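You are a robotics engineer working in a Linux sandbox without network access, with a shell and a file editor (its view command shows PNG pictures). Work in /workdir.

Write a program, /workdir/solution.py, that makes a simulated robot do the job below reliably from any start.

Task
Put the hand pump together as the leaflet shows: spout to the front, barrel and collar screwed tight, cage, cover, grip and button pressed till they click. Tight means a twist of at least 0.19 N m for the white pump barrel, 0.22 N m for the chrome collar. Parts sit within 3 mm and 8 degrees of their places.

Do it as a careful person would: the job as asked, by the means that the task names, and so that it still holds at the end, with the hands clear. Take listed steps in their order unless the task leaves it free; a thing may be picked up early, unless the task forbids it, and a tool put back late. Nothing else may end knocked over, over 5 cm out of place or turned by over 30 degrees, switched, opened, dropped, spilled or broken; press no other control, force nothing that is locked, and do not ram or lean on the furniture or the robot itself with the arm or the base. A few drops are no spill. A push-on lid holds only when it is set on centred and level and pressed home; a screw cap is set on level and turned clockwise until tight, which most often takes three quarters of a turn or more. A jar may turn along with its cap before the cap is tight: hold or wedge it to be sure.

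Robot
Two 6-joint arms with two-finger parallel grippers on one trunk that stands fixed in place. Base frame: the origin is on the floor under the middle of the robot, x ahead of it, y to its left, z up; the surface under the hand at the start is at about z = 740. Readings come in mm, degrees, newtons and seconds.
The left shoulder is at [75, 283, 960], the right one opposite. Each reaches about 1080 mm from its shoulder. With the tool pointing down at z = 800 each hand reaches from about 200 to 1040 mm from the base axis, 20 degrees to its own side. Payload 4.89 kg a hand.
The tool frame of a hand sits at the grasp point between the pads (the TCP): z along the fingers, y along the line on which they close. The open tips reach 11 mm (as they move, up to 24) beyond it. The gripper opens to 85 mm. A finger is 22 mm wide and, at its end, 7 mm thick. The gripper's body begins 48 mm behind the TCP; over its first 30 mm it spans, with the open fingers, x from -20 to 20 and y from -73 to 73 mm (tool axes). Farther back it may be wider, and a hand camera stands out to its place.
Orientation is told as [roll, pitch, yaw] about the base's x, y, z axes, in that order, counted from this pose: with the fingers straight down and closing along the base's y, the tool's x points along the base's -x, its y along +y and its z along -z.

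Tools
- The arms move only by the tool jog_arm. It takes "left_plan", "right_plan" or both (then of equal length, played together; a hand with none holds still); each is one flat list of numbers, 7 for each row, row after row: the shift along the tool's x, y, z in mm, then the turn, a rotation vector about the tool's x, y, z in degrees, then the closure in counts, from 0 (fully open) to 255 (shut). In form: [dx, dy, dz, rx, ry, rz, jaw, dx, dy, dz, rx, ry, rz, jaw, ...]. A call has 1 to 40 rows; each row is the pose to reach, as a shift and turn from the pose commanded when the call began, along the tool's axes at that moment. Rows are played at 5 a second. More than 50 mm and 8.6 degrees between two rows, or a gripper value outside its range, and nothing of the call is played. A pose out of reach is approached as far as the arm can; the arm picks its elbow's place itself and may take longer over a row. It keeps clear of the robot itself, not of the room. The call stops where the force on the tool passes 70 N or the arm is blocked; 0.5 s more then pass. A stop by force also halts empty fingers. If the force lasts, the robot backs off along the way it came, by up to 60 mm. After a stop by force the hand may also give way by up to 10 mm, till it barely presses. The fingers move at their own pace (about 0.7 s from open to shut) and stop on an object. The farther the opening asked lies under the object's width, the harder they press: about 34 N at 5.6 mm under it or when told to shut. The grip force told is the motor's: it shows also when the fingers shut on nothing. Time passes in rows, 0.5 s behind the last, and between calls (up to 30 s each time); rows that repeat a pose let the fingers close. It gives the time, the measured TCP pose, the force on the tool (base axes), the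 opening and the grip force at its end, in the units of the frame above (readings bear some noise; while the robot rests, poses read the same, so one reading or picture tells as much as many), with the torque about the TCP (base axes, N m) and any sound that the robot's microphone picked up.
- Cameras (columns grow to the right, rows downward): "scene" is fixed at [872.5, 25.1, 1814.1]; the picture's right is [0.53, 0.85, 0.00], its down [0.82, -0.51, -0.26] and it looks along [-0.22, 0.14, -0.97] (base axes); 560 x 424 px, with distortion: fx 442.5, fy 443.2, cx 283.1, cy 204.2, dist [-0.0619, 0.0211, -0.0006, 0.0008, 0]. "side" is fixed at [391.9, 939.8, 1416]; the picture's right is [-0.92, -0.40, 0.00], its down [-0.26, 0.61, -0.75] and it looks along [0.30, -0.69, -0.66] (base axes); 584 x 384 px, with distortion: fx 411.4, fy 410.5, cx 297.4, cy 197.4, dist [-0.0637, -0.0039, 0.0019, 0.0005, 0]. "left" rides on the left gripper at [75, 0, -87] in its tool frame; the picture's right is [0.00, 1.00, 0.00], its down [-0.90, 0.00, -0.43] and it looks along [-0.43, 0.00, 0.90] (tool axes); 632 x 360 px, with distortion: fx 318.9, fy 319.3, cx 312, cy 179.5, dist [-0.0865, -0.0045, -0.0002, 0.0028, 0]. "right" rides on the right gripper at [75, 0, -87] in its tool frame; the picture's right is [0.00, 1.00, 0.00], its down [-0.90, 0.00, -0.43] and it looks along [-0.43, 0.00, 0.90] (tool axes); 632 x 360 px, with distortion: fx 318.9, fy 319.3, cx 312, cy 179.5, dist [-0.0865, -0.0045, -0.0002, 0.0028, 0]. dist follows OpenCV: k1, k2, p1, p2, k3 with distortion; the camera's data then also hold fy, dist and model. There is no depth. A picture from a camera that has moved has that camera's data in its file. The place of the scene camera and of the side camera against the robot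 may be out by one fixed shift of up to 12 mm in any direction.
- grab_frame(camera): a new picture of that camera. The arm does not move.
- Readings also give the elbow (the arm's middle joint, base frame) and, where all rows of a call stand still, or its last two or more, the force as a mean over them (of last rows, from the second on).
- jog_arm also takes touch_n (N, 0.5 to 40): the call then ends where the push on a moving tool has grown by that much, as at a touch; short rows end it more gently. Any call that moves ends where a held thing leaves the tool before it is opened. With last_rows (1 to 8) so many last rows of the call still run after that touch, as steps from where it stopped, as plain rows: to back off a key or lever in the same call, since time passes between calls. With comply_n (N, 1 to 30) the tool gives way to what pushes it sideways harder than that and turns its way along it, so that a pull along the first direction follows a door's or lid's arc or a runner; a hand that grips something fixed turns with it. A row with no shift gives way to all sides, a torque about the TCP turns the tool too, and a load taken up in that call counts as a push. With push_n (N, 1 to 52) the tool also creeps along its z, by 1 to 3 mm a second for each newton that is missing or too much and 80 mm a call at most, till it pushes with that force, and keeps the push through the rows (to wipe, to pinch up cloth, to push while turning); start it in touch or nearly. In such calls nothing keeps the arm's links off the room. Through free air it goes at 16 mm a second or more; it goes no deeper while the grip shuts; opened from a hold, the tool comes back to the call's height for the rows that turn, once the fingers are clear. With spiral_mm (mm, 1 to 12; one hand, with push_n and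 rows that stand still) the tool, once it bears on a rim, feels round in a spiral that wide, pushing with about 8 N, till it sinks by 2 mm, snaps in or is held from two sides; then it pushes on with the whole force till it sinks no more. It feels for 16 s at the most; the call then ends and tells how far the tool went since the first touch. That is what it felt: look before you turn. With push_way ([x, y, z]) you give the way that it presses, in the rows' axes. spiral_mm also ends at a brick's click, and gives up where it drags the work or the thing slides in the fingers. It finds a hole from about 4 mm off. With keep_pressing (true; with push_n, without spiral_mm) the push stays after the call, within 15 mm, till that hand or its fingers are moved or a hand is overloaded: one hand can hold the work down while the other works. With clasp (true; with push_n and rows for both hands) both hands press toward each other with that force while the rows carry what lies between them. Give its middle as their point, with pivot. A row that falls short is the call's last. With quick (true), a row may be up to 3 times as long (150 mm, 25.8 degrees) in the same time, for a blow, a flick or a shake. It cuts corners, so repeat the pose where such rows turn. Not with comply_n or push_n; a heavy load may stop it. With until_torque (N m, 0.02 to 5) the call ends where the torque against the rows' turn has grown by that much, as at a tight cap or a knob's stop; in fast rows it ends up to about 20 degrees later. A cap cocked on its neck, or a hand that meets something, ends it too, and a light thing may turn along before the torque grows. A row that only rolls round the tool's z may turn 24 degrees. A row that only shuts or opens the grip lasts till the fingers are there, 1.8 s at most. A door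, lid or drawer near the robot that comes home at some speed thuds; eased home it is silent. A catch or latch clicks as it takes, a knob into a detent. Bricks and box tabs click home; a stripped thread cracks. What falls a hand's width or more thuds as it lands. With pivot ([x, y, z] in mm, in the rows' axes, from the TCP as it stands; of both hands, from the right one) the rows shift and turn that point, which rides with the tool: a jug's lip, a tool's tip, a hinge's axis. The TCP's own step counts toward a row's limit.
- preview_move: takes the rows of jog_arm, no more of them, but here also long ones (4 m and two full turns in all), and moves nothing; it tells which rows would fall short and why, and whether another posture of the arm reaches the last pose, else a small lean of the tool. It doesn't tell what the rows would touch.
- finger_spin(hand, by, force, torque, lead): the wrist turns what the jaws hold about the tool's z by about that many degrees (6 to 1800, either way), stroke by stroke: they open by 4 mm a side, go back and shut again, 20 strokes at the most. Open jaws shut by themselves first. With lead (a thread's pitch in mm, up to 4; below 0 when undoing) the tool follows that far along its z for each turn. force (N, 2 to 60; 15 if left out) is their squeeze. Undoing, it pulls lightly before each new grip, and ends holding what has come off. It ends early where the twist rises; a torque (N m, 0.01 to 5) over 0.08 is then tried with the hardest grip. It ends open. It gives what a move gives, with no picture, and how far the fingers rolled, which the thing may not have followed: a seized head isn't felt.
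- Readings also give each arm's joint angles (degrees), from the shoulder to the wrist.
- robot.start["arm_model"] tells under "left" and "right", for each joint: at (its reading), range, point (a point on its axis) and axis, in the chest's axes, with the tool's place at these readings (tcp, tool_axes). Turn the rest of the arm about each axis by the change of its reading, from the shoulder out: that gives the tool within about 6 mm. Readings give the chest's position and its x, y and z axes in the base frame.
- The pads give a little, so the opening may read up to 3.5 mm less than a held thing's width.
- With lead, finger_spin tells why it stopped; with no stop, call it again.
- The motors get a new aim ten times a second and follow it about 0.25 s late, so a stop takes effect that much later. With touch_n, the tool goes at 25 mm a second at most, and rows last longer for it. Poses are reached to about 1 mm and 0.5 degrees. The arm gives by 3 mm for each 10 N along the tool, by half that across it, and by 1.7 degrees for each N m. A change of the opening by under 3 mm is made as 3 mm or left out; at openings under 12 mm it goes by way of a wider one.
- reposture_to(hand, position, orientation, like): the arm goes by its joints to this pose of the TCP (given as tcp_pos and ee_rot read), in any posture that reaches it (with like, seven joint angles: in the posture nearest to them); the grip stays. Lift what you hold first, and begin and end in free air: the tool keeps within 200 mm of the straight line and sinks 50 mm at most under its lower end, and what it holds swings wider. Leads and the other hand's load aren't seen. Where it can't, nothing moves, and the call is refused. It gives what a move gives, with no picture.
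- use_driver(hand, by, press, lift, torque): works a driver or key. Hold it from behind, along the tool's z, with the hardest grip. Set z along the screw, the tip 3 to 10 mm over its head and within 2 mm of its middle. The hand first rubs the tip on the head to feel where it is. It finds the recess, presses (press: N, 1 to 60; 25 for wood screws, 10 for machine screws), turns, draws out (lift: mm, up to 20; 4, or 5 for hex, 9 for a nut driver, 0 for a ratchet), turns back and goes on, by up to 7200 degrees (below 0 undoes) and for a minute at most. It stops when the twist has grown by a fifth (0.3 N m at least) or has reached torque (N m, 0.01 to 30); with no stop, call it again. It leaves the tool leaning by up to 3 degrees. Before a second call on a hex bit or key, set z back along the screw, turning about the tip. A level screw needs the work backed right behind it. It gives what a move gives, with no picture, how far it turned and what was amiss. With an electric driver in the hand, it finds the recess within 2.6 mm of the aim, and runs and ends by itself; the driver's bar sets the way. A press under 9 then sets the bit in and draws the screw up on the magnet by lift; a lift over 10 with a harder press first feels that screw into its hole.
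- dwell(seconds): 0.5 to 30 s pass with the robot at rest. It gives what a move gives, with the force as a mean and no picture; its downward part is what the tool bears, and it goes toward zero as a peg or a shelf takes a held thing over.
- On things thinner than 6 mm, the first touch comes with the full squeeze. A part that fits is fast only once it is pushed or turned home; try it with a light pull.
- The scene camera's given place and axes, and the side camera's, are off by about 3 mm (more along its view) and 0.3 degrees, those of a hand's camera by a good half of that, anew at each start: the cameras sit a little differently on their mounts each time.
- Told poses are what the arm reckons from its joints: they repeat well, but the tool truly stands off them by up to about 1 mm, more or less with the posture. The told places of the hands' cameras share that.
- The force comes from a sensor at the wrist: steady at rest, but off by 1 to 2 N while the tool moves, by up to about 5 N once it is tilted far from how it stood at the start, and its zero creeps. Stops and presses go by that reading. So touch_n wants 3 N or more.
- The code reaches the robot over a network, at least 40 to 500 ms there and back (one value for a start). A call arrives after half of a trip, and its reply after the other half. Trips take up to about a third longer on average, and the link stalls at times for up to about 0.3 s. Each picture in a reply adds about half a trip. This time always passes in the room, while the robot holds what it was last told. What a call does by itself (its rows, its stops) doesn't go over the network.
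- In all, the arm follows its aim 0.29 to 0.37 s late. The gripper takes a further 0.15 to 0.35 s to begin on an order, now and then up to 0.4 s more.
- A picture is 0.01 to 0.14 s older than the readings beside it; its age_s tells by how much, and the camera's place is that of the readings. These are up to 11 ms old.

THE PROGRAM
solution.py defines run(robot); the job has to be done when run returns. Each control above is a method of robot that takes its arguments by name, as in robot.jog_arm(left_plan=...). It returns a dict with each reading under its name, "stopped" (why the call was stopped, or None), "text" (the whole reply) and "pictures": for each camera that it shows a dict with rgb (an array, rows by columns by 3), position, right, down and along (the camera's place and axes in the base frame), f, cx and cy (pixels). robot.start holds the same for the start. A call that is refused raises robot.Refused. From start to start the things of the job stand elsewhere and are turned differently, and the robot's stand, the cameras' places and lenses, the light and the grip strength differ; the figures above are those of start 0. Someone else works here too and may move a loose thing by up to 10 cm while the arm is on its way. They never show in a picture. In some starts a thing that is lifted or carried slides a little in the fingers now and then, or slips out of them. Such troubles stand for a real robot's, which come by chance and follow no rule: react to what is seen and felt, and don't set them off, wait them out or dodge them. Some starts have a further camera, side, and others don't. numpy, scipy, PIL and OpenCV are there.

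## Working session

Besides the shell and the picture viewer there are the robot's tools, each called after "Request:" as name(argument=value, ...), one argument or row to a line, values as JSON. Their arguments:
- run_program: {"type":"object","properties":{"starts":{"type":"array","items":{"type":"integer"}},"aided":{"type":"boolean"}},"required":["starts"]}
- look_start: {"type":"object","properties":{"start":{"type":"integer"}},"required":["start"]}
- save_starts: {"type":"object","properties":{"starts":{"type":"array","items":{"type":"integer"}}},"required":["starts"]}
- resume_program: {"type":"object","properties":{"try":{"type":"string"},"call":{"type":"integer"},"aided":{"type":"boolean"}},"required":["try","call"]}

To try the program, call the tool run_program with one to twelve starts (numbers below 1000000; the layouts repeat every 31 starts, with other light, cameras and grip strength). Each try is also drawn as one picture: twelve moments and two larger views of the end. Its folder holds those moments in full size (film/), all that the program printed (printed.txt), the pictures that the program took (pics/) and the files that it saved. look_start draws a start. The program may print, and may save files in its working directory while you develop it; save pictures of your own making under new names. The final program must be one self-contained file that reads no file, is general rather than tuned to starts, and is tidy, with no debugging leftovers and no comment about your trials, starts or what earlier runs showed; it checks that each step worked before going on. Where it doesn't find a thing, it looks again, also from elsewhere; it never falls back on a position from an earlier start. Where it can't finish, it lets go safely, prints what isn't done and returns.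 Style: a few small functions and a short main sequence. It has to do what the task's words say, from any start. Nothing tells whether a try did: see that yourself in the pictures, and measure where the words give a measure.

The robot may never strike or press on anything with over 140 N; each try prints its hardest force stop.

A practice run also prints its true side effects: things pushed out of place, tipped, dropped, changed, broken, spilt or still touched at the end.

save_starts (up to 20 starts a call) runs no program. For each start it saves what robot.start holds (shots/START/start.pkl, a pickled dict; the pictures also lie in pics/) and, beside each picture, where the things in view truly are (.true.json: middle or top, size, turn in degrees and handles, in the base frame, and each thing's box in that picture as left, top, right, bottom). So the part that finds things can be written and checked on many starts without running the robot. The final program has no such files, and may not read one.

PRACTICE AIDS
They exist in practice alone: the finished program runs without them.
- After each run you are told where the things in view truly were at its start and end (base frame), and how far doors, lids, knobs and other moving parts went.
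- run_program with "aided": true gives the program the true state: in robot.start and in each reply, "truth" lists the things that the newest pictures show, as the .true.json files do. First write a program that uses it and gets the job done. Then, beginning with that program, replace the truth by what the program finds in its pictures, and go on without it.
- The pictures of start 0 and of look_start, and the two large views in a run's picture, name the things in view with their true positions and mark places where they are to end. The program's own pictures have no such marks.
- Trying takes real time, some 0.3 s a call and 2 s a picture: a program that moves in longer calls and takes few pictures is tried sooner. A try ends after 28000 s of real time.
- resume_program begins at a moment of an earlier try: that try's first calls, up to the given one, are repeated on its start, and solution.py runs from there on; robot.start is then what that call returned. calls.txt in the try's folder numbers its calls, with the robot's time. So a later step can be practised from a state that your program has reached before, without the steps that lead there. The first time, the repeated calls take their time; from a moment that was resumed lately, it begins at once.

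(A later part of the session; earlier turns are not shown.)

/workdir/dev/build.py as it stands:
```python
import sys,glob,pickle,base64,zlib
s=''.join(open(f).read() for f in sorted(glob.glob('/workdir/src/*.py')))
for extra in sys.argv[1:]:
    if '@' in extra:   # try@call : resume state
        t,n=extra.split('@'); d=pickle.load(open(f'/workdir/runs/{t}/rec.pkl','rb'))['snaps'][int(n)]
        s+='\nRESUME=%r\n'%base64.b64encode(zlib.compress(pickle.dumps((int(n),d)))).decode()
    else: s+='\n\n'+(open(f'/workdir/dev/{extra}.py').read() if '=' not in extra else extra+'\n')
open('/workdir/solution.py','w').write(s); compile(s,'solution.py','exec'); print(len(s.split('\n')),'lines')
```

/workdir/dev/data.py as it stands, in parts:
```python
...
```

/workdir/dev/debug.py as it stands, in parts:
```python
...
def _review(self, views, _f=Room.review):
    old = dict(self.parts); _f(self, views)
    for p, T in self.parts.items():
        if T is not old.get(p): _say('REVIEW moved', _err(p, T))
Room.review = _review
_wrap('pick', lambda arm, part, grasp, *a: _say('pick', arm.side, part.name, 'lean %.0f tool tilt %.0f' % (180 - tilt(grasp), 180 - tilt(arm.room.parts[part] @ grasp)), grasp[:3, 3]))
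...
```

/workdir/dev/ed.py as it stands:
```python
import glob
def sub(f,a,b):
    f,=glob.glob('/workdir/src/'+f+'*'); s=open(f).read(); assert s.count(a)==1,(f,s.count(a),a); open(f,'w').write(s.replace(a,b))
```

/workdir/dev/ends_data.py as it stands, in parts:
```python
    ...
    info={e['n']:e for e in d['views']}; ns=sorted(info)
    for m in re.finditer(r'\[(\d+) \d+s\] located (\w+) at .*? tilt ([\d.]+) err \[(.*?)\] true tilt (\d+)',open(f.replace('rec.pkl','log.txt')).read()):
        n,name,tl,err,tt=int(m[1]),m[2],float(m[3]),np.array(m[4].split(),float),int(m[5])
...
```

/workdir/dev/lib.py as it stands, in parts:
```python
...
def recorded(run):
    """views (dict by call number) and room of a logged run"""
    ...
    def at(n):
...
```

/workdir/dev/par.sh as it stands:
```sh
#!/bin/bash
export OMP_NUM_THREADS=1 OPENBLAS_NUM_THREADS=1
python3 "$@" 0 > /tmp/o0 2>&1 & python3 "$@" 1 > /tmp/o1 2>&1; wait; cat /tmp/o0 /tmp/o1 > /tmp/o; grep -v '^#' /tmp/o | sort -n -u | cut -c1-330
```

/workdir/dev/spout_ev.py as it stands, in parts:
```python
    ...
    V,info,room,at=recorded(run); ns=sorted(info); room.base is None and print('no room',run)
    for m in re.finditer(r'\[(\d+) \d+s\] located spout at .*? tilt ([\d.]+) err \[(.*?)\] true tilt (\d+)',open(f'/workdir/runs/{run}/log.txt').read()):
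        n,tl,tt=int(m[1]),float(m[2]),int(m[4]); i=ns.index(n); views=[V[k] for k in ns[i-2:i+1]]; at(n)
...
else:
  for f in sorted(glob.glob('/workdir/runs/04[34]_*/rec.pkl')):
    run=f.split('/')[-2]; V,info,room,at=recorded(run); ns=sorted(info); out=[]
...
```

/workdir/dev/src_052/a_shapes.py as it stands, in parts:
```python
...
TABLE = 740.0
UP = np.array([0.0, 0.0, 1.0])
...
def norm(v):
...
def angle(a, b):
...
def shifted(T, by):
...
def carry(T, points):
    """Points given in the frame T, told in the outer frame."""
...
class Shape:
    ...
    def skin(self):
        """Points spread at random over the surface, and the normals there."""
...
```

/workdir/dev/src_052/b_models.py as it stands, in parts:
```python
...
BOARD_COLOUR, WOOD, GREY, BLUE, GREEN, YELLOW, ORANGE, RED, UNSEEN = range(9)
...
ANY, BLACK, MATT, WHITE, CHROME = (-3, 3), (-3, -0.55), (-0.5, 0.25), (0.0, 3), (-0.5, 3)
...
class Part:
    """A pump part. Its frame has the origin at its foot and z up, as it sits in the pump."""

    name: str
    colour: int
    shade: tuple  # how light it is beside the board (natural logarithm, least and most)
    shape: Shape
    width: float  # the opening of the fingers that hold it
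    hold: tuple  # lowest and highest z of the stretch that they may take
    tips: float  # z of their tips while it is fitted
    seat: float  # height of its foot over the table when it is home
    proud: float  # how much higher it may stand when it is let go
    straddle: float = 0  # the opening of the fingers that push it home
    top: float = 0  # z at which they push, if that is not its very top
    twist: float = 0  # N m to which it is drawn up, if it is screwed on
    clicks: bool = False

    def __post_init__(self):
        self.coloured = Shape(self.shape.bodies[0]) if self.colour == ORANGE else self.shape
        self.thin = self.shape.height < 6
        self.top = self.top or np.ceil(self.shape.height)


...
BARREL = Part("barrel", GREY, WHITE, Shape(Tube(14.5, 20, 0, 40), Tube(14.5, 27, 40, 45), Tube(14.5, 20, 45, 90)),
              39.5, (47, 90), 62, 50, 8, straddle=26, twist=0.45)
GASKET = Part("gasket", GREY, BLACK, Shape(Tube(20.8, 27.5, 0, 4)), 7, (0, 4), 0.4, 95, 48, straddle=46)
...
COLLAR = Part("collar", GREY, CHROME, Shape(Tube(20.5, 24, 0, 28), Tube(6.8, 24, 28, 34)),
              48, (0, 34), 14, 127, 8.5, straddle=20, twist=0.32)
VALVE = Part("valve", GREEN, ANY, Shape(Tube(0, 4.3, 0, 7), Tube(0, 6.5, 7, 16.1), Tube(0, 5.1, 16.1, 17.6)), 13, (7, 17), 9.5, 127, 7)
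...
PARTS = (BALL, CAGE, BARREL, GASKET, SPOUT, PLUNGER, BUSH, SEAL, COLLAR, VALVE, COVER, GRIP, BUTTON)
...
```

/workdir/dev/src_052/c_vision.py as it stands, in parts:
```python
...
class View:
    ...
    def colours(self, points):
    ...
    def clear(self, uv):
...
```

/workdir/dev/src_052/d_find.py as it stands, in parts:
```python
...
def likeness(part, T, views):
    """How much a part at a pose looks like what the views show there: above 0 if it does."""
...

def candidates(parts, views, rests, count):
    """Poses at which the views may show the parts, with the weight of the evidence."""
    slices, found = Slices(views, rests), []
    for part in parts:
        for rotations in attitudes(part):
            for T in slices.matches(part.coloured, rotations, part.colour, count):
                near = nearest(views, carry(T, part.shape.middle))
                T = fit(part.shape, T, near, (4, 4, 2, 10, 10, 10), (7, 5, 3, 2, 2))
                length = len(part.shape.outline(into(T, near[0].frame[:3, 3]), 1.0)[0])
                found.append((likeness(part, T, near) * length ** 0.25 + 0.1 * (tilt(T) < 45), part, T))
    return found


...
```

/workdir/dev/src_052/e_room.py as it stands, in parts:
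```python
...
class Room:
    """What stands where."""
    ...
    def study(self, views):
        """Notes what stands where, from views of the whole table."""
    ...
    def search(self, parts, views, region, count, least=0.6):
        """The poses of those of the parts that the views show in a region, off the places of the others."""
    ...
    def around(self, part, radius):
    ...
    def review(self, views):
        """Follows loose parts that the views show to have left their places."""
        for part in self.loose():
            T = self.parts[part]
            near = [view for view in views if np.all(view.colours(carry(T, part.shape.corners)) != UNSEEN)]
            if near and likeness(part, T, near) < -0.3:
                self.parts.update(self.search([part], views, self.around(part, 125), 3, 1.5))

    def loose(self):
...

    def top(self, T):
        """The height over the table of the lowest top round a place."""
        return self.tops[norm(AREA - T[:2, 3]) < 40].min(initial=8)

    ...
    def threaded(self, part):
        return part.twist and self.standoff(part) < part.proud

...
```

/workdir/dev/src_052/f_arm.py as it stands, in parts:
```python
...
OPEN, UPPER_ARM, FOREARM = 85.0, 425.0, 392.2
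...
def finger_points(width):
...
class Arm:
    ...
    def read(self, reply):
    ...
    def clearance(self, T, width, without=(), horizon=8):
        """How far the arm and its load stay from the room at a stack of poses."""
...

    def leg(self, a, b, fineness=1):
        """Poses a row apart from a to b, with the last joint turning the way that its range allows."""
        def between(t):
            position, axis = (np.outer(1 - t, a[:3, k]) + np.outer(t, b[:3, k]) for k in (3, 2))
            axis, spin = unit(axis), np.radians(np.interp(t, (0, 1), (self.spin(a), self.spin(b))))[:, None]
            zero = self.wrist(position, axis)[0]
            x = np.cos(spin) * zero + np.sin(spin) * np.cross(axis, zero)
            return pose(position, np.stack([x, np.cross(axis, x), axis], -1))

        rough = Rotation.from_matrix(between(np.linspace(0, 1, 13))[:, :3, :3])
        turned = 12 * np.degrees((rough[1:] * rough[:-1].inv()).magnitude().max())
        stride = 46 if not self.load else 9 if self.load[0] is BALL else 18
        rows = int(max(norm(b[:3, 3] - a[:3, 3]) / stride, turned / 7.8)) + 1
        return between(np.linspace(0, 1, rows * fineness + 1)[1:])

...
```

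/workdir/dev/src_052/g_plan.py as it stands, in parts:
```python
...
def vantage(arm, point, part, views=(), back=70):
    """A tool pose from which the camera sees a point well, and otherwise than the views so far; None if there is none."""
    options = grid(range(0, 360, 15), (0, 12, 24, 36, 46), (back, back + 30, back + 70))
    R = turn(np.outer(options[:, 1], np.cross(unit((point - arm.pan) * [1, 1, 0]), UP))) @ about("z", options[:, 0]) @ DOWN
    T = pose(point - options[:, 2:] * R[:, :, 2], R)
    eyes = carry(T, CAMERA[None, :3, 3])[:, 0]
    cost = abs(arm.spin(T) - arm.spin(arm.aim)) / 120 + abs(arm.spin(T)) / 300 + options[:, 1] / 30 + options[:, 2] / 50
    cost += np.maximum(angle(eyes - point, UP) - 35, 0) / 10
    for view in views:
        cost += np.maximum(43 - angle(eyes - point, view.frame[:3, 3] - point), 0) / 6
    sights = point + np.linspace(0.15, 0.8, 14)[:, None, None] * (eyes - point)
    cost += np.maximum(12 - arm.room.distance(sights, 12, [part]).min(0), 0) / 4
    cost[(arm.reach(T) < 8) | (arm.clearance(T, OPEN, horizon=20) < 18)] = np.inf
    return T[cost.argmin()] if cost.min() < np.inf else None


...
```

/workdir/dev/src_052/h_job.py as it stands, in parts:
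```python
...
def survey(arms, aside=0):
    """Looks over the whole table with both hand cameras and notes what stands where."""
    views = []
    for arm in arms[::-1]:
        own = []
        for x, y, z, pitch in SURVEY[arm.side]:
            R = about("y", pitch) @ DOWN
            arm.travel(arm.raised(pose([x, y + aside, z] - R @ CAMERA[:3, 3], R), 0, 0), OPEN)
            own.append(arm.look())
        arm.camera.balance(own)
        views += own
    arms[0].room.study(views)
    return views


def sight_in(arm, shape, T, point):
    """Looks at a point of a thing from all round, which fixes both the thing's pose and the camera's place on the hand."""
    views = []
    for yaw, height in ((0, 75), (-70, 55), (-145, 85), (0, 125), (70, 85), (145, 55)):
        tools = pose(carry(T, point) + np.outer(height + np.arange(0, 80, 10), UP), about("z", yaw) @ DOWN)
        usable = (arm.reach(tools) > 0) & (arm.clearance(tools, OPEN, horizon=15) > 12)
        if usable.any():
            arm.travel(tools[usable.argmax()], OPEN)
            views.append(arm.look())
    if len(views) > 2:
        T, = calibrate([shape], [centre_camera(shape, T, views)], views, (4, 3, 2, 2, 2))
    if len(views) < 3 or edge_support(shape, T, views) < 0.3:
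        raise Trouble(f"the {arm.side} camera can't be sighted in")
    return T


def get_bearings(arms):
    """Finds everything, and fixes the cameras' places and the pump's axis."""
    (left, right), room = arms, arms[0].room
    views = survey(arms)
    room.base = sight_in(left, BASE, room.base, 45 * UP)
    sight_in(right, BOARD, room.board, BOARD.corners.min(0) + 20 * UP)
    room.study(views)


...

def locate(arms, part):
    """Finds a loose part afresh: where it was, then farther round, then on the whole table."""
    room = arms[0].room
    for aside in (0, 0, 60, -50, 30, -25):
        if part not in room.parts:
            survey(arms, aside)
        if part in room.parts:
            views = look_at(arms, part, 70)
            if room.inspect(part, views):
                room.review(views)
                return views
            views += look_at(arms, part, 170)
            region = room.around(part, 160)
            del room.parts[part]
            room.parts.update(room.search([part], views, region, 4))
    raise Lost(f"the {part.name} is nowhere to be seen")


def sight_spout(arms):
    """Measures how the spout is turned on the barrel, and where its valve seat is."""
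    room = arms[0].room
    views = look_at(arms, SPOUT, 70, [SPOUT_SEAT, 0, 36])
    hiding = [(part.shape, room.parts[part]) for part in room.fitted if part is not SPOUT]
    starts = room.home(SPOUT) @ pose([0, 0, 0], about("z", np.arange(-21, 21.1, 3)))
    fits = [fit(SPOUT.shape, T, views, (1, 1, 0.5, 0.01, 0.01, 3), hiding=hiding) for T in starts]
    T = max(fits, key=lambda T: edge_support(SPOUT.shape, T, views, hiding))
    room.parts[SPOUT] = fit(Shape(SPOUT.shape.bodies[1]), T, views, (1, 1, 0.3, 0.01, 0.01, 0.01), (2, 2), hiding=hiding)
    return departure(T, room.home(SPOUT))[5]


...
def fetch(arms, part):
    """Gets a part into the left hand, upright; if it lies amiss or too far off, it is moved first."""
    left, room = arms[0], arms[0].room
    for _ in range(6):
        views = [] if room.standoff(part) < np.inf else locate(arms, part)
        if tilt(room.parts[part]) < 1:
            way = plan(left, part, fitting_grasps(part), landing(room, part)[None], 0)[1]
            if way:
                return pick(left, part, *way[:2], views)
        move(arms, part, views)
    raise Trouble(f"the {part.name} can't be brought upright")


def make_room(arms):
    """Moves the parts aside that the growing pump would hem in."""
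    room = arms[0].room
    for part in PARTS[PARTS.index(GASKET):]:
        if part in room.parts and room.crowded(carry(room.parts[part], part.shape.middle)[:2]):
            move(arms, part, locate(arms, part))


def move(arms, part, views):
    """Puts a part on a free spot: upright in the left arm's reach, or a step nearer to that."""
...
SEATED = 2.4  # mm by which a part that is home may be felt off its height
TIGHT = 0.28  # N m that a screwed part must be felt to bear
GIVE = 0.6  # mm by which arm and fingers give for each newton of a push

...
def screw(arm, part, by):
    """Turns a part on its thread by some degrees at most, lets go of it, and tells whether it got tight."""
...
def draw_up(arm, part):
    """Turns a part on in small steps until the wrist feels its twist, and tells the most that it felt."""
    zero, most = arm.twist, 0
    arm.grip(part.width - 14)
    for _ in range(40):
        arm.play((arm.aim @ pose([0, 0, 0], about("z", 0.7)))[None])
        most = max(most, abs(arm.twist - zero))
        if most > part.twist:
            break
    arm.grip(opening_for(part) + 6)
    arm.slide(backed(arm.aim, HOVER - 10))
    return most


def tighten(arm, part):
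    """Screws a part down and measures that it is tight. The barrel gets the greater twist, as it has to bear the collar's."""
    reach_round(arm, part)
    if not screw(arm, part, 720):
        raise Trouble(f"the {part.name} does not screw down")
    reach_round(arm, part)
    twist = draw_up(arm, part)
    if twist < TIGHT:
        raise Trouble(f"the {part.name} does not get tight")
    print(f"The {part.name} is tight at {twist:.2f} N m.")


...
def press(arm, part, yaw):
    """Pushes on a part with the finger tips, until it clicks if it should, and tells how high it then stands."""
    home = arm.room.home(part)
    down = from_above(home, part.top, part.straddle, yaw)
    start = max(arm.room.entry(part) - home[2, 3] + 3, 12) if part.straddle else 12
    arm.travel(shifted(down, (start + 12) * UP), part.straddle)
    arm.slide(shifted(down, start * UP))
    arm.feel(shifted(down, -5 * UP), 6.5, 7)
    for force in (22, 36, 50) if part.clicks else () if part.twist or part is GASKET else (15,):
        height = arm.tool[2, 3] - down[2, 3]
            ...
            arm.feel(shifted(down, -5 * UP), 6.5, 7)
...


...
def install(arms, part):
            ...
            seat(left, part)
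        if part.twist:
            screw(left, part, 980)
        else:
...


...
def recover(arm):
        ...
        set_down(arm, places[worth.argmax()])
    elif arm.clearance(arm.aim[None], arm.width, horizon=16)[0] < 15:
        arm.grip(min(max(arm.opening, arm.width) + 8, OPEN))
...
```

```bash
cd /workdir; python3 - <<'E'
import sys; sys.path[:0]=['dev']
from ed import sub
# tightening
sub('b_','''    twist: float = 0  # N m to which it is drawn up, if it is screwed on
''','''    screws: bool = False
''')
sub('b_','straddle=26, twist=0.45)','straddle=26, screws=True)')
sub('b_','straddle=20, twist=0.32)','straddle=20, screws=True)')
sub('e_','return part.twist and self.standoff','return part.screws and self.standoff')
sub('h_','''TIGHT = 0.28  # N m that a screwed part must be felt to bear
''','''TIGHT, HOME = 0.28, 0.47  # N m that a screwed part must be felt to bear, and that show it to be at its thread's end
''')
sub('h_','''        most = max(most, abs(arm.twist - zero))
        if most > part.twist:''','''        most = max(most, arm.twist - zero)
        if most > HOME:''')
sub('h_','''"""Screws a part down and measures that it is tight. The barrel gets the greater twist, as it has to bear the collar's."""''','''"""Screws a part down and measures that it is tight. Drawing up the collar draws up the barrel under it as well."""''')
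sub('h_','() if part.twist or part is GASKET','() if part.screws or part is GASKET')
sub('h_','''        if part.twist:
            screw(''','''        if part.screws:
            screw(''')
sub('z_','if part.twist:','if part.screws:')
# moved things
sub('d_','''def candidates(''','''def vacated(part, T, views):
    """Whether the views show bare ground where a part should be."""
    labels = np.concatenate([view.colours(carry(T, part.coloured.skin[0])) for view in views])
    labels = labels[labels != UNSEEN]
    return len(labels) > 0.4 * len(part.coloured.skin[0]) and np.mean(labels <= WOOD) > 0.85


def candidates(''')
sub('e_','''        """Follows loose parts that the views show to have left their places."""
        for part in self.loose():
            T = self.parts[part]
            near = [view for view in views if np.all(view.colours(carry(T, part.shape.corners)) != UNSEEN)]
            if near and likeness(part, T, near) < -0.3:
                self.parts.update(self.search([part], views, self.around(part, 125), 3, 1.5))
''','''        """Follows loose parts that the views show to have left their places, and tells the tall ones among them."""
        gone = [part for part in self.loose() if vacated(part, self.parts[part], views)]
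        for part in gone:
            self.parts.update(self.search([part], views, self.around(part, 125), 3, 1.5))
        return [part for part in gone if self.crown(part) > TABLE + 70]
''')
sub('e_','''    def top(self, T):''','''    def crown(self, part):
        return carry(self.parts[part], part.shape.corners)[:, 2].max()

    def skyline(self, xy):
        """How high the loose parts stand that are near some places, or may have been moved there since they were seen."""
        return np.max([self.crown(part) * (norm(xy - self.parts[part][:2, 3]) < 180) for part in self.loose()] + [0 * xy[:, 0]], 0)

    def top(self, T):''')
sub('f_','''    def leg(self, a, b, fineness=1):''','''    def overhead(self, T):
        """Whether the open fingers are higher than the loose parts round them, at a stack of poses."""
        return carry(T, finger_points(OPEN))[..., 2].min(1) > self.room.skyline(T[:, :2, 3]) + 6

    def leg(self, a, b, fineness=1):''')
sub('g_','(back, back + 30, back + 70))','back + np.array([0, 30, 50, 70]))')
sub('g_','''    cost += np.maximum(angle(eyes - point, UP) - 35, 0) / 10
''','''    cost += np.maximum(angle(eyes - point, UP) - 35, 0) / 10 + 4 * ~arm.overhead(T)
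''')
sub('h_','''    arms[0].room.study(views)
    return views
''','''    arms[0].room.study(views)
''')
sub('h_','(arm.clearance(tools, OPEN, horizon=15) > 12)','(arm.clearance(tools, OPEN, horizon=15) > 12) & arm.overhead(tools)')
sub('h_','''    """Finds everything, and fixes the cameras' places and the pump's axis."""
    (left, right), room = arms, arms[0].room
    views = survey(arms)
''','''    """Fixes the cameras' places and the pump's axis, and then finds everything anew with the cameras so sighted in."""
    (left, right), room = arms, arms[0].room
    survey(arms)
''')
sub('h_','''    room.study(views)


def look_at''','''    survey(arms)


def look_at''')
sub('h_','''def locate(arms, part):
    """Finds a loose part afresh: where it was, then farther round, then on the whole table."""''','''def locate(arms, part):
    """Finds a loose part afresh: where it was, then farther round, then on the whole table. Gives the views that show it."""''')
sub('h_','''                room.review(views)
                return views
''','''                return views
''')
sub('h_','''def sight_spout(arms):''','''def scout(arms, part):
    """Locates a part, and then any tall one that has left its place nearby and could be in the hand's way."""
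    for other in arms[0].room.review(views := locate(arms, part)):
        locate(arms, other)
        views = locate(arms, part)
    return views


def sight_spout(arms):''')
sub('h_','else locate(arms, part)\n','else scout(arms, part)\n')
sub('h_','move(arms, part, locate(arms, part))','move(arms, part, scout(arms, part))')
sub('h_','''    elif arm.clearance(arm.aim[None], arm.width, horizon=16)[0] < 15:''','''    elif arm.clearance(arm.aim[None], arm.width, horizon=16)[0] < 15 or not arm.overhead(arm.aim[None])[0]:''')
E
grep -n "twist" src/*.py; sed -i 's/p\.twist/p.screws/' dev/mock.py; cat dev/att.py | head -30
```

```text
src/f_arm.py:32:        self.squeeze, self.twist = reply[self.side + "_grasp_force"], reply[self.side + "_ft_torque"][2]
src/h_job.py:258:    """Turns a part on in small steps until the wrist feels its twist, and tells the most that it felt."""
src/h_job.py:259:    zero, most = arm.twist, 0
src/h_job.py:263:        most = max(most, arm.twist - zero)
src/h_job.py:277:    twist = draw_up(arm, part)
src/h_job.py:278:    if twist < TIGHT:
src/h_job.py:280:    print(f"The {part.name} is tight at {twist:.2f} N m.")
import sys; sys.path[:0]=['/workdir/dev']
from lib import *
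RUNS=[f'026_start{s}' for s in (29,54,59,31,40,45,39,44,48,51)]+[f'025_start{s}' for s in (0,13,20,29,4,14,26,27,12,25)]*int(__import__('os').environ.get('ALL',0))
def closeups(run):
    V,info,room,at=recorded(run)
    for p in PARTS:
        ns=[n for n,e in info.items() if e.get('target')==p.name][:3]
        if ns and p.name in info[ns[-1]]['truth'] and (len(sys.argv)<3 or p.name in sys.argv[1:-1]):
            views=[V[n] for n in ns]; at(ns[-1]); yield p,views,info[ns[-1]]['truth'][p.name],room
if __name__=='__main__':
  for k,run in list(enumerate(RUNS))[int(sys.argv[-1])::2]:
    for p,views,t,room in closeups(run):
        c=np.array(t['centre']); out=[]
        for name,rots in zip('ULF' if p is not SPOUT else 'UF',attitudes(p)):
            best=[]
            for R in rots:
                T=fit(p.shape,pose(c-R@p.shape.middle,R),views,(4,4,3,10,10,10),(7,5,3,2,2))
                best.append((likeness(p,T,views),tilt(T),np.degrees(np.arctan2(T[1,2],T[0,2]))))
            best.sort(reverse=True); b=best[0]; out.append(f"{name}{b[0]:.2f}/{b[1]:.0f}")
            if name=='L' and 60<t['tilt']<120: out.append('az%.0f '%b[2]+'next %.2f/%.0f'%next(((x[0],x[2]) for x in best if abs((x[2]-b[2]+180)%360-180)>40)))
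        print(PARTS.index(p)*100+k,p.name,run[9:],'t%d'%t['tilt'],*out,flush=True)
```

```bash
cd /workdir; cat > dev/ev_vac.py <<'E'
from lib import *
import re,collections
runs=sorted(glob.glob('/workdir/runs/04[34]_*/rec.pkl'))[int(sys.argv[1])::2]
pres=collections.defaultdict(list); absent=collections.defaultdict(list); rng=np.random.default_rng(0)
def frac(part,T,views):
    labels=np.concatenate([view.colours(carry(T,part.coloured.skin[0])) for view in views]); labels=labels[labels!=UNSEEN]
    return np.mean(labels<=WOOD) if len(labels)>0.4*len(part.coloured.skin[0]) else None
for f in runs:
    run=f.split('/')[-2]; V,info,room,at=recorded(run); ns=sorted(info)
    for m in re.finditer(r'\[(\d+) \d+s\] located (\w+)',open(f'/workdir/runs/{run}/log.txt').read()):
        n=int(m[1]); i=ns.index(n); views=[V[k] for k in ns[i-2:i+1]]; at(n)
        for p in room.loose():
            t=info[n]['truth'].get(p.name); T=room.parts[p]
            if t is None or p.name==m[2]: continue
            s=frac(p,T,views); e=norm(carry(T,p.shape.middle)-t['centre'])
            if s is not None:
                if e<8: pres[p.name].append(s)
                elif e>25: print('# moved',run,n,p.name,round(e),round(s,2))
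                if e<8 and s>0.85: print('# false',run,n,p.name,round(e),round(s,2))
            a=rng.uniform(0,7); s=frac(p,shifted(T,70*np.array([np.cos(a),np.sin(a),0])),views)
            if s is not None: absent[p.name].append(s)
        V.clear()
for p in PARTS:
    if pres[p.name]: print(p.name,len(pres[p.name]),'present pct50/95/max',np.percentile(pres[p.name],[50,95,100]),'absent pct10/25/50',np.percentile(absent[p.name],[10,25,50]))
E
cd dev; export OMP_NUM_THREADS=1; python3 ev_vac.py 0 > /tmp/o0 2>&1 & python3 ev_vac.py 1 > /tmp/o1 2>&1; wait; cat /tmp/o0 /tmp/o1
```

```text
# false 043_start1015 78 collar 2 0.88
# false 043_start1015 320 cover 2 0.87
# false 043_start131 98 collar 1 0.86
# false 044_start14 264 cover 3 0.9
# false 044_start5 305 collar 1 0.91
ball 5 present pct50/95/max [0.05 0.29 0.31] absent pct10/25/50 [0.94 0.95 0.96]
cage 8 present pct50/95/max [0.04 0.05 0.06] absent pct10/25/50 [0.95 1.   1.  ]
barrel 6 present pct50/95/max [0.07 0.19 0.22] absent pct10/25/50 [0.28 0.43 0.85]
gasket 12 present pct50/95/max [0.39 0.51 0.52] absent pct10/25/50 [0.33 0.56 0.75]
spout 15 present pct50/95/max [0.51 0.7  0.73] absent pct10/25/50 [0.64 0.79 0.9 ]
plunger 16 present pct50/95/max [0.1  0.27 0.29] absent pct10/25/50 [0.62 0.86 0.93]
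bush 16 present pct50/95/max [0.21 0.4  0.43] absent pct10/25/50 [0.17 0.85 0.96]
seal 24 present pct50/95/max [0.05 0.1  0.59] absent pct10/25/50 [0.68 0.86 1.  ]
collar 35 present pct50/95/max [0.58 0.87 0.91] absent pct10/25/50 [0.74 0.86 0.97]
valve 44 present pct50/95/max [0.1  0.21 0.26] absent pct10/25/50 [0.31 0.82 1.  ]
cover 49 present pct50/95/max [0.53 0.8  0.9 ] absent pct10/25/50 [0.38 0.83 0.97]
grip 41 present pct50/95/max [0.28 0.43 0.67] absent pct10/25/50 [0.5  0.89 1.  ]
button 57 present pct50/95/max [0.41 0.64 0.84] absent pct10/25/50 [0.67 0.93 1.  ]
# false 043_start1018 405 cover 2 0.86
# false 043_start13 105 spout 1 0.86
# false 044_start107 299 cover 2 0.91
# false 044_start23 78 collar 0 0.85
ball 4 present pct50/95/max [0.02 0.09 0.1 ] absent pct10/25/50 [1. 1. 1.]
cage 6 present pct50/95/max [0.03 0.12 0.14] absent pct10/25/50 [0.9  0.98 1.  ]
barrel 9 present pct50/95/max [0.14 0.25 0.26] absent pct10/25/50 [0.82 0.83 0.89]
gasket 7 present pct50/95/max [0.33 0.39 0.4 ] absent pct10/25/50 [0.63 0.83 0.98]
spout 15 present pct50/95/max [0.53 0.74 0.86] absent pct10/25/50 [0.61 0.82 0.86]
plunger 3 present pct50/95/max [0.08 0.1  0.11] absent pct10/25/50 [0.57 0.87 1.  ]
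bush 18 present pct50/95/max [0.22 0.41 0.47] absent pct10/25/50 [0.54 0.72 0.97]
seal 26 present pct50/95/max [0.12 0.21 0.35] absent pct10/25/50 [0.94 0.98 1.  ]
collar 44 present pct50/95/max [0.59 0.77 0.85] absent pct10/25/50 [0.8  0.93 0.98]
valve 39 present pct50/95/max [0.11 0.21 0.27] absent pct10/25/50 [0.1  0.55 1.  ]
cover 48 present pct50/95/max [0.52 0.83 0.91] absent pct10/25/50 [0.67 0.84 0.97]
grip 42 present pct50/95/max [0.28 0.42 0.48] absent pct10/25/50 [0.32 0.79 0.95]
button 72 present pct50/95/max [0.42 0.57 0.7 ] absent pct10/25/50 [0.94 1.   1.  ]
```

```bash
cd /workdir; python3 - <<'E'
import sys; sys.path[:0]=['dev']
from ed import sub
sub('d_','''    """Whether the views show bare ground where a part should be."""''','''    """Whether the views show bare ground where a part should be, and more of it than chrome would mirror."""''')
sub('d_','np.mean(labels <= WOOD) > 0.85','np.mean(labels <= WOOD) > (0.92 if part.shade is CHROME else 0.6)')
E
cat > dev/t_onesurvey.py <<'E'
_first = []
def study(self, views, _f=Room.study):
    if len(_first) == 1:
        views = _first[0]
    _first.append(views)
    _f(self, views)
Room.study = study
E
sed -i 's/    old = dict(self.parts); _f(self, views)/    old = dict(self.parts); r = _f(self, views)\n    if r: _say("REVIEW tall gone", [p.name for p in r])/; s/^Room.review = _review/    return r\nRoom.review = _review/' dev/debug.py; grep -n -A8 "def _review" dev/debug.py; timeout 500 bash dev/par.sh dev/mock.py | sed 's/!!the [a-z]* does not get tight[^t]*tighten[^t]*t[0-9]*//g' | cut -c1-200; python3 dev/build.py debug t_onesurvey ONLY="'barrel'"
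```

```text
82:def _review(self, views, _f=Room.review):
83-    old = dict(self.parts); r = _f(self, views)
84-    if r: _say("REVIEW tall gone", [p.name for p in r])
85-    for p, T in self.parts.items():
86-        if T is not old.get(p): _say('REVIEW moved', _err(p, T))
87-    return r
88-Room.review = _review
89-_wrap('pick', lambda arm, part, grasp, *a: _say('pick', arm.side, part.name, 'lean %.0f tool tilt %.0f' % (180 - tilt(grasp), 180 - tilt(arm.room.parts[part] @ grasp)), grasp[:3, 3]))
90-_wrap('check_hold', lambda arm, *a: _S.update(held=arm.load[1]), lambda r, arm, *a: _say('  hold', _err(arm.load[0], arm.tool @ arm.load[1]), 'changed', departure(arm.load[1], _S['held'])))
Traceback (most recent call last):
1897 lines
```

```bash
cd /workdir; tail -12 /tmp/o0
```

```text
Traceback (most recent call last):
  File "/workdir/dev/mock.py", line 9, in <module>
    install(arms,p)
    ~~~~~~~^^^^^^^^
  File "<string>", line 1679, in install
  File "<string>", line 1519, in fetch
  File "<string>", line 1422, in scout
  File "<string>", line 928, in review
  File "<string>", line 740, in vacated
ValueError: need at least one array to concatenate
```

```bash
cd /workdir; echo "Room.review=lambda s,v:[]" >> dev/mocklib.py; timeout 570 bash dev/par.sh dev/mock.py >/dev/null; cat /tmp/o0 /tmp/o1 | python3 -c "
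import sys,re
for l in sorted(sys.stdin,key=lambda l:int(l.split()[0]) if l.split()[0].isdigit() else -1):
    print(re.sub(r',?!!the \w+ does not get tight in \[.*?\] \[.*?\] t\d+','',l).strip()[:200])"
```

```text
0 1112s cpu20 mem176 barrel:l46/52 gasket:l8/20,l20/20 collar: cover:r46/45
1 1250s cpu21 mem154 ball:r45/45 barrel: plunger:r15/15 seal:r21/0 collar:l8/8 cover:l8/8 button:l15/15
2 1243s cpu23 mem176 EARLY:l0/0 barrel: gasket:r11/20,l20/20 plunger:l8/8 seal:l15/15 collar: valve:l30/30 cover:l8/8 button:l15/15
3 1170s cpu21 mem165 barrel: plunger:l30/30 collar:l8/8 valve:l22/22 cover:l22/22 button:l15/15
4 1166s cpu20 mem176 EARLY:l0/0 ball:l30/30 barrel:l46/52 bush:l15/15 collar: button:l25/0
5 1158s cpu23 mem223 EARLY:l0/0 barrel:l46/52 seal:r0/0 collar: valve:l15/15
6 1308s cpu31 mem212 EARLY:l0/0 barrel:l1/98,l46/52 gasket:l8/20,l20/20 plunger:r30/30 seal:r0/0 collar: valve:l8/8 cover:l8/8 button:l15/15
7 1124s cpu18 mem223 ball:l38/38 barrel: plunger:l30/30 collar: valve:l15/15
8 1144s cpu20 mem212 barrel:l46/52 seal:l15/15 collar: valve:r45/135,l45/45
9 1196s cpu27 mem235 EARLY:l2/98 barrel: gasket:r20/20,l20/20 plunger:l42/52 seal:l15/15 collar: cover:r44/45
10 1203s cpu29 mem245 EARLY:l0/0,l0/0 barrel:l46/52 plunger:l15/15 bush:l8/8 collar: button:l8/8
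11 1275s cpu25 mem235 EARLY:l0/0 ball:l8/8 barrel:l46/52 gasket:r11/20,l20/20 plunger:l22/22 seal:r38/37 collar: button:l8/8
12 1174s cpu24 mem245 EARLY:l8/8 barrel: gasket:l20/20,l20/20 plunger:r22/22 seal:r12/15 collar:
13 1249s cpu35 mem235 barrel: gasket:r20/20,l20/20 plunger:l8/8 bush:l15/15 collar: valve:r38/38 cover:r1/90,l45/45
14 1162s cpu21 mem245 barrel:l46/52 plunger:l30/30 bush:l15/15 seal:l22/22 collar: cover:l21/0
15 1216s cpu24 mem235 EARLY:l20/20,l0/0 barrel:r46/52 seal:r8/8 collar: cover:l8/8 button:l15/15
16 1140s cpu19 mem245 EARLY:l0/0 barrel:l46/52 bush:r22/22 collar: cover:l8/8
17 1195s cpu18 mem235 barrel:l46/52 bush:l15/15 seal:r20/0 collar: valve:r15/15 button:l8/8
18 1238s cpu22 mem245 ball:l15/15 barrel: gasket:l14/20,l20/20 plunger:l38/38 bush:r22/22 collar: cover:l8/8 button:l22/22
19 1170s cpu17 mem235 EARLY:l20/20 barrel: plunger:l15/15 seal:r25/0 collar: valve:r22/22
20 1118s cpu14 mem245 EARLY:l0/0 barrel: bush:l13/15 collar: cover:r52/38
21 1096s cpu13 mem235 EARLY:l0/0 barrel:l46/52 plunger:l15/15 collar:
22 1316s cpu27 mem245 EARLY:l20/20,l0/0,l0/0 ball:r8/8 barrel: plunger:r45/45 bush:r0/0 collar: cover:l15/15 button:l22/22
23 1033s cpu11 mem235 barrel: collar: button:l28/0
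24 1212s cpu23 mem245 EARLY:l0/0 ball:l38/38 barrel: plunger:r22/22 collar: valve:r22/22 button:l7/22
25 1340s cpu38 mem249 ball:r0/0 barrel:l1/98,l46/52 plunger:l15/15 bush:r0/0 seal:r0/0 collar: valve:l15/15 cover:l8/8 button:l8/8
26 1128s cpu17 mem245 EARLY:l0/0 barrel:l46/52 gasket:l20/30,l20/20 collar: button:l22/0
27 1189s cpu26 mem251 EARLY:l0/0 barrel:l46/52 bush:l22/0 collar:l8/8 cover:l15/15 button:l22/22
28 1092s cpu15 mem245 EARLY:l20/20 barrel: plunger:l22/22 bush:l17/8 collar:
29 1287s cpu29 mem265 barrel:l46/52 gasket:r12/20,l20/20 plunger:l30/30 seal:r22/0 collar:l8/8 valve:l22/22 button:l22/8
30 1208s cpu20 mem245 EARLY:l0/0 ball:l15/15 barrel: plunger:r30/30 bush:r0/0 collar: valve:l15/15
```

Request:
run_program(
  starts=[2024,54,40,59,31,12],
  aided=true,
)

```text
start 2024: the program ran to its end; ended at 453 s after 185 calls; force stops 0; side effects: none; picture: runs/054_start2024/film.png
truly, at the start (base frame, mm): blue valve ball middle [621.0, 207.0, 748.0], turned -108.0 degrees; black gasket middle [986.0, -140.0, 742.0], turned 33.0 degrees; chrome spout middle [729.0, 502.0, 758.0], turned -86.0 degrees; green outlet valve middle [700.0, -204.0, 749.0], turned -90.0 degrees; orange plunger middle [721.0, 151.0, 750.0], turned 22.0 degrees; grey guide bush middle [627.0, -53.0, 748.0], turned 20.0 degrees; red rod seal middle [835.0, -98.0, 750.0], turned 90.0 degrees; yellow ball cage middle [718.0, -29.0, 759.0], turned 7.0 degrees; white pump barrel middle [698.0, 236.0, 785.0], turned -115.0 degrees; chrome valve cover middle [754.0, -198.0, 752.0], turned 175.0 degrees; chrome collar middle [833.0, 26.0, 765.0], turned -91.0 degrees; black ribbed grip middle [756.0, 374.0, 750.0], turned -102.0 degrees; grey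 grip button middle [822.0, -49.0, 763.0], turned -31.0 degrees; small draining board middle [801.0, -48.0, 750.0], turned -91.0 degrees; hand pump leaflet middle [938.0, 420.0, 873.0], turned -90.0 degrees
truly, at the end (base frame, mm): blue valve ball middle [794.0, 180.0, 809.0], turned -99.0 degrees; black gasket middle [986.0, -140.0, 742.0], turned 33.0 degrees; chrome spout middle [729.0, 502.0, 758.0], turned -86.0 degrees; green outlet valve middle [700.0, -204.0, 749.0], turned -90.0 degrees; orange plunger middle [666.0, 336.0, 750.0], turned 106.0 degrees; grey guide bush middle [627.0, -53.0, 748.0], turned 20.0 degrees; red rod seal middle [835.0, -98.0, 750.0], turned 90.0 degrees; yellow ball cage middle [794.0, 180.0, 811.0], turned 37.0 degrees; white pump barrel middle [794.0, 180.0, 835.0], turned -115.0 degrees; chrome valve cover middle [754.0, -198.0, 752.0], turned 175.0 degrees; chrome collar middle [833.0, 26.0, 765.0], turned -91.0 degrees; black ribbed grip middle [756.0, 374.0, 750.0], turned -102.0 degrees; grey grip button middle [822.0, -49.0, 763.0], turned -31.0 degrees; small draining board middle [801.0, -48.0, 750.0], turned -91.0 degrees; hand pump leaflet middle [938.0, 420.0, 873.0], turned -90.0 degrees
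The barrel is tight at 0.49 N m.

start 54: the program ran to its end; ended at 570 s after 287 calls; force stops 0; side effects: hp barrel on the floor; picture: runs/054_start54/film.png
truly, at the start (base frame, mm): blue valve ball middle [604.0, 410.0, 748.0], turned 90.0 degrees; black gasket middle [935.0, -2.0, 742.0], turned 82.0 degrees; chrome spout middle [689.0, 607.0, 758.0], turned -94.0 degrees; green outlet valve middle [781.0, -44.0, 757.0], turned -126.0 degrees; orange plunger middle [856.0, 268.0, 789.0], turned 107.0 degrees; grey guide bush middle [942.0, 175.0, 748.0], turned -77.0 degrees; red rod seal middle [631.0, -84.0, 750.0], turned -95.0 degrees; yellow ball cage middle [613.0, 38.0, 759.0], turned -90.0 degrees; white pump barrel middle [717.0, 468.0, 785.0], turned -87.0 degrees; chrome valve cover middle [696.0, -65.0, 759.0], turned -133.0 degrees; chrome collar middle [748.0, 113.0, 765.0], turned -90.0 degrees; black ribbed grip middle [605.0, 489.0, 750.0], turned -75.0 degrees; grey grip button middle [731.0, 26.0, 761.0], turned 38.0 degrees; small draining board middle [718.0, 38.0, 750.0], turned -90.0 degrees
truly, at the end (base frame, mm): blue valve ball middle [744.0, 280.0, 809.0], turned 84.0 degrees; black gasket middle [935.0, -2.0, 742.0], turned 82.0 degrees; chrome spout middle [689.0, 607.0, 758.0], turned -94.0 degrees; green outlet valve middle [781.0, -44.0, 757.0], turned -126.0 degrees; orange plunger middle [856.0, 268.0, 789.0], turned 107.0 degrees; grey guide bush middle [942.0, 175.0, 748.0], turned -77.0 degrees; red rod seal middle [631.0, -84.0, 750.0], turned -95.0 degrees; yellow ball cage middle [744.0, 280.0, 811.0], turned -55.0 degrees; white pump barrel middle [501.0, 208.0, 27.0], turned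 -104.0 degrees; chrome valve cover middle [696.0, -65.0, 759.0], turned -133.0 degrees; chrome collar middle [748.0, 113.0, 765.0], turned -90.0 degrees; black ribbed grip middle [605.0, 489.0, 750.0], turned -75.0 degrees; grey grip button middle [731.0, 26.0, 761.0], turned 38.0 degrees; white hose elbow middle [689.0, 799.0, 769.0], turned -90.0 degrees; hand pump leaflet middle [890.0, 527.0, 873.0], turned -91.0 degrees; red outlet valve middle [629.0, 845.0, 758.0], turned -90.0 degrees
the barrel slipped out of the fingers
the barrel slipped out of the fingers
Stopped: the barrel is nowhere to be seen. Not done: barrel, gasket, spout, plunger, bush, seal, collar, valve, cover, grip, button

start 40: the program ran to its end; ended at 480 s after 177 calls; force stops 0; side effects: none; picture: runs/054_start40/film.png
truly, at the start (base frame, mm): blue valve ball middle [621.0, 207.0, 748.0], turned -108.0 degrees; black gasket middle [986.0, -139.0, 742.0], turned 33.0 degrees; chrome spout middle [729.0, 502.0, 758.0], turned -86.0 degrees; green outlet valve middle [701.0, -204.0, 749.0], turned -90.0 degrees; orange plunger middle [721.0, 151.0, 750.0], turned 22.0 degrees; grey guide bush middle [627.0, -53.0, 748.0], turned 20.0 degrees; red rod seal middle [836.0, -98.0, 750.0], turned 90.0 degrees; yellow ball cage middle [718.0, -28.0, 759.0], turned 7.0 degrees; white pump barrel middle [697.0, 236.0, 785.0], turned -115.0 degrees; chrome valve cover middle [755.0, -197.0, 752.0], turned 175.0 degrees; chrome collar middle [833.0, 26.0, 765.0], turned -91.0 degrees; black ribbed grip middle [756.0, 374.0, 750.0], turned -102.0 degrees; grey grip button middle [822.0, -48.0, 763.0], turned -31.0 degrees; small draining board middle [801.0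, -48.0, 750.0], turned -91.0 degrees
truly, at the end (base frame, mm): blue valve ball middle [794.0, 180.0, 809.0], turned -102.0 degrees; black gasket middle [986.0, -139.0, 742.0], turned 33.0 degrees; chrome spout middle [729.0, 502.0, 758.0], turned -86.0 degrees; green outlet valve middle [701.0, -204.0, 749.0], turned -90.0 degrees; orange plunger middle [666.0, 341.0, 750.0], turned 107.0 degrees; grey guide bush middle [627.0, -53.0, 748.0], turned 20.0 degrees; red rod seal middle [836.0, -98.0, 750.0], turned 90.0 degrees; yellow ball cage middle [794.0, 180.0, 811.0], turned 25.0 degrees; white pump barrel middle [794.0, 180.0, 835.0], turned -118.0 degrees; chrome valve cover middle [755.0, -197.0, 752.0], turned 175.0 degrees; chrome collar middle [833.0, 26.0, 765.0], turned -91.0 degrees; black ribbed grip middle [756.0, 374.0, 750.0], turned -102.0 degrees; grey grip button middle [822.0, -48.0, 763.0], turned -31.0 degrees; small draining board middle [801.0, -48.0, 750.0], turned -91.0 degrees; hand pump leaflet middle [938.0, 420.0, 873.0], turned -90.0 degrees
The barrel is tight at 0.64 N m.

start 59: the program ran to its end; ended at 447 s after 184 calls; force stops 0; side effects: none; picture: runs/054_start59/film.png
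truly, at the start (base frame, mm): blue valve ball middle [609.0, 4.0, 748.0], turned 84.0 degrees; black gasket middle [713.0, 324.0, 742.0], turned -108.0 degrees; chrome spout middle [718.0, 599.0, 758.0], turned -106.0 degrees; green outlet valve middle [816.0, -27.0, 757.0], turned -141.0 degrees; orange plunger middle [982.0, 57.0, 789.0], turned 24.0 degrees; grey guide bush middle [734.0, -89.0, 753.0], turned -66.0 degrees; red rod seal middle [892.0, 242.0, 742.0], turned -158.0 degrees; yellow ball cage middle [689.0, 45.0, 759.0], turned -90.0 degrees; white pump barrel middle [746.0, 426.0, 785.0], turned -99.0 degrees; chrome valve cover middle [768.0, -15.0, 759.0], turned 95.0 degrees; chrome collar middle [824.0, 120.0, 765.0], turned -90.0 degrees; black ribbed grip middle [654.0, 499.0, 750.0], turned 129.0 degrees; grey grip button middle [829.0, 40.0, 763.0], turned -90.0 degrees; small draining board middle [794.0, 45.0, 750.0], turned -90.0 degrees
truly, at the end (base frame, mm): blue valve ball middle [794.0, 280.0, 809.0], turned 105.0 degrees; black gasket middle [662.0, 354.0, 742.0], turned -85.0 degrees; chrome spout middle [718.0, 599.0, 758.0], turned -106.0 degrees; green outlet valve middle [816.0, -27.0, 757.0], turned -141.0 degrees; orange plunger middle [982.0, 57.0, 789.0], turned 24.0 degrees; grey guide bush middle [734.0, -89.0, 753.0], turned -66.0 degrees; red rod seal middle [892.0, 242.0, 742.0], turned -158.0 degrees; yellow ball cage middle [794.0, 280.0, 811.0], turned -75.0 degrees; white pump barrel middle [794.0, 280.0, 835.0], turned -110.0 degrees; chrome valve cover middle [768.0, -15.0, 759.0], turned 95.0 degrees; chrome collar middle [824.0, 120.0, 765.0], turned -90.0 degrees; black ribbed grip middle [654.0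, 499.0, 750.0], turned 129.0 degrees; grey grip button middle [829.0, 40.0, 763.0], turned -90.0 degrees; small draining board middle [794.0, 45.0, 750.0], turned -90.0 degrees; hand pump leaflet middle [938.0, 523.0, 873.0], turned -87.0 degrees
The barrel is tight at 0.51 N m.

start 31: the program ran to its end; ended at 520 s after 181 calls; force stops 0; side effects: none; picture: runs/054_start31/film.png
truly, at the start (base frame, mm): blue valve ball middle [738.0, 129.0, 748.0], turned 131.0 degrees; black gasket middle [678.0, 129.0, 748.0], turned -75.0 degrees; chrome spout middle [685.0, 623.0, 758.0], turned 79.0 degrees; green outlet valve middle [925.0, 129.0, 749.0], turned 128.0 degrees; orange plunger middle [578.0, 36.0, 789.0], turned -95.0 degrees; grey guide bush middle [766.0, -77.0, 756.0], turned -173.0 degrees; red rod seal middle [881.0, 105.0, 750.0], turned 71.0 degrees; yellow ball cage middle [626.0, 3.0, 759.0], turned 95.0 degrees; white pump barrel middle [647.0, 361.0, 767.0], turned -32.0 degrees; chrome valve cover middle [691.0, -155.0, 752.0], turned -5.0 degrees; chrome collar middle [774.0, 70.0, 765.0], turned -90.0 degrees; black ribbed grip middle [712.0, 475.0, 750.0], turned 137.0 degrees; grey grip button middle [779.0, -10.0, 763.0], turned -90.0 degrees; hand pump leaflet middle [893.0, 464.0, 873.0], turned -89.0 degrees; small draining board middle [744.0, -5.0, 750.0], turned -90.0 degrees
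truly, at the end (base frame, mm): blue valve ball middle [744.0, 230.0, 809.0], turned -133.0 degrees; black gasket middle [678.0, 129.0, 748.0], turned -75.0 degrees; chrome spout middle [685.0, 623.0, 758.0], turned 79.0 degrees; green outlet valve middle [925.0, 129.0, 749.0], turned 128.0 degrees; orange plunger middle [578.0, 36.0, 789.0], turned -95.0 degrees; grey guide bush middle [766.0, -77.0, 756.0], turned -173.0 degrees; red rod seal middle [881.0, 105.0, 750.0], turned 70.0 degrees; yellow ball cage middle [744.0, 230.0, 811.0], turned 105.0 degrees; white pump barrel middle [744.0, 230.0, 835.0], turned 175.0 degrees; chrome valve cover middle [691.0, -155.0, 752.0], turned -5.0 degrees; chrome collar middle [774.0, 70.0, 765.0], turned -90.0 degrees; black ribbed grip middle [712.0, 475.0, 750.0], turned 137.0 degrees; grey grip button middle [779.0, -10.0, 763.0], turned -90.0 degrees; hand pump leaflet middle [893.0, 464.0, 873.0], turned -89.0 degrees; small draining board middle [744.0, -5.0, 750.0], turned -90.0 degrees
The barrel is tight at 0.51 N m.

start 12: the program ran to its end; ended at 479 s after 179 calls; force stops 0; side effects: none; picture: runs/054_start12/film.png
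truly, at the start (base frame, mm): blue valve ball middle [682.0, -208.0, 756.0], turned -176.0 degrees; black gasket middle [886.0, -81.0, 754.0], turned -147.0 degrees; chrome spout middle [713.0, 417.0, 758.0], turned -38.0 degrees; green outlet valve middle [624.0, -73.0, 757.0], turned 65.0 degrees; orange plunger middle [997.0, -92.0, 789.0], turned -69.0 degrees; grey guide bush middle [877.0, 124.0, 748.0], turned -164.0 degrees; red rod seal middle [797.0, 38.0, 747.0], turned -73.0 degrees; yellow ball cage middle [664.0, -92.0, 759.0], turned -92.0 degrees; white pump barrel middle [665.0, 231.0, 785.0], turned -90.0 degrees; chrome valve cover middle [731.0, -174.0, 759.0], turned -92.0 degrees; chrome collar middle [801.0, -21.0, 765.0], turned -92.0 degrees; black ribbed grip middle [736.0, 286.0, 750.0], turned 88.0 degrees; grey grip button middle [804.0, -101.0, 763.0], turned -92.0 degrees; small draining board middle [769.0, -95.0, 750.0], turned -92.0 degrees; hand pump leaflet middle [938.0, 370.0, 873.0], turned -90.0 degrees
truly, at the end (base frame, mm): blue valve ball middle [794.0, 130.0, 809.0], turned -146.0 degrees; black gasket middle [886.0, -81.0, 754.0], turned -147.0 degrees; chrome spout middle [713.0, 417.0, 758.0], turned -38.0 degrees; green outlet valve middle [624.0, -73.0, 757.0], turned 65.0 degrees; orange plunger middle [997.0, -92.0, 789.0], turned -69.0 degrees; grey guide bush middle [785.0, 349.0, 748.0], turned -88.0 degrees; red rod seal middle [797.0, 38.0, 747.0], turned -73.0 degrees; yellow ball cage middle [794.0, 130.0, 811.0], turned -62.0 degrees; white pump barrel middle [794.0, 130.0, 835.0], turned -87.0 degrees; chrome valve cover middle [731.0, -174.0, 759.0], turned -92.0 degrees; chrome collar middle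 [801.0, -21.0, 765.0], turned -92.0 degrees; black ribbed grip middle [736.0, 286.0, 750.0], turned 88.0 degrees; grey grip button middle [804.0, -101.0, 763.0], turned -92.0 degrees; small draining board middle [769.0, -95.0, 750.0], turned -92.0 degrees; hand pump leaflet middle [938.0, 370.0, 873.0], turned -90.0 degrees
The barrel is tight at 0.55 N m.
```

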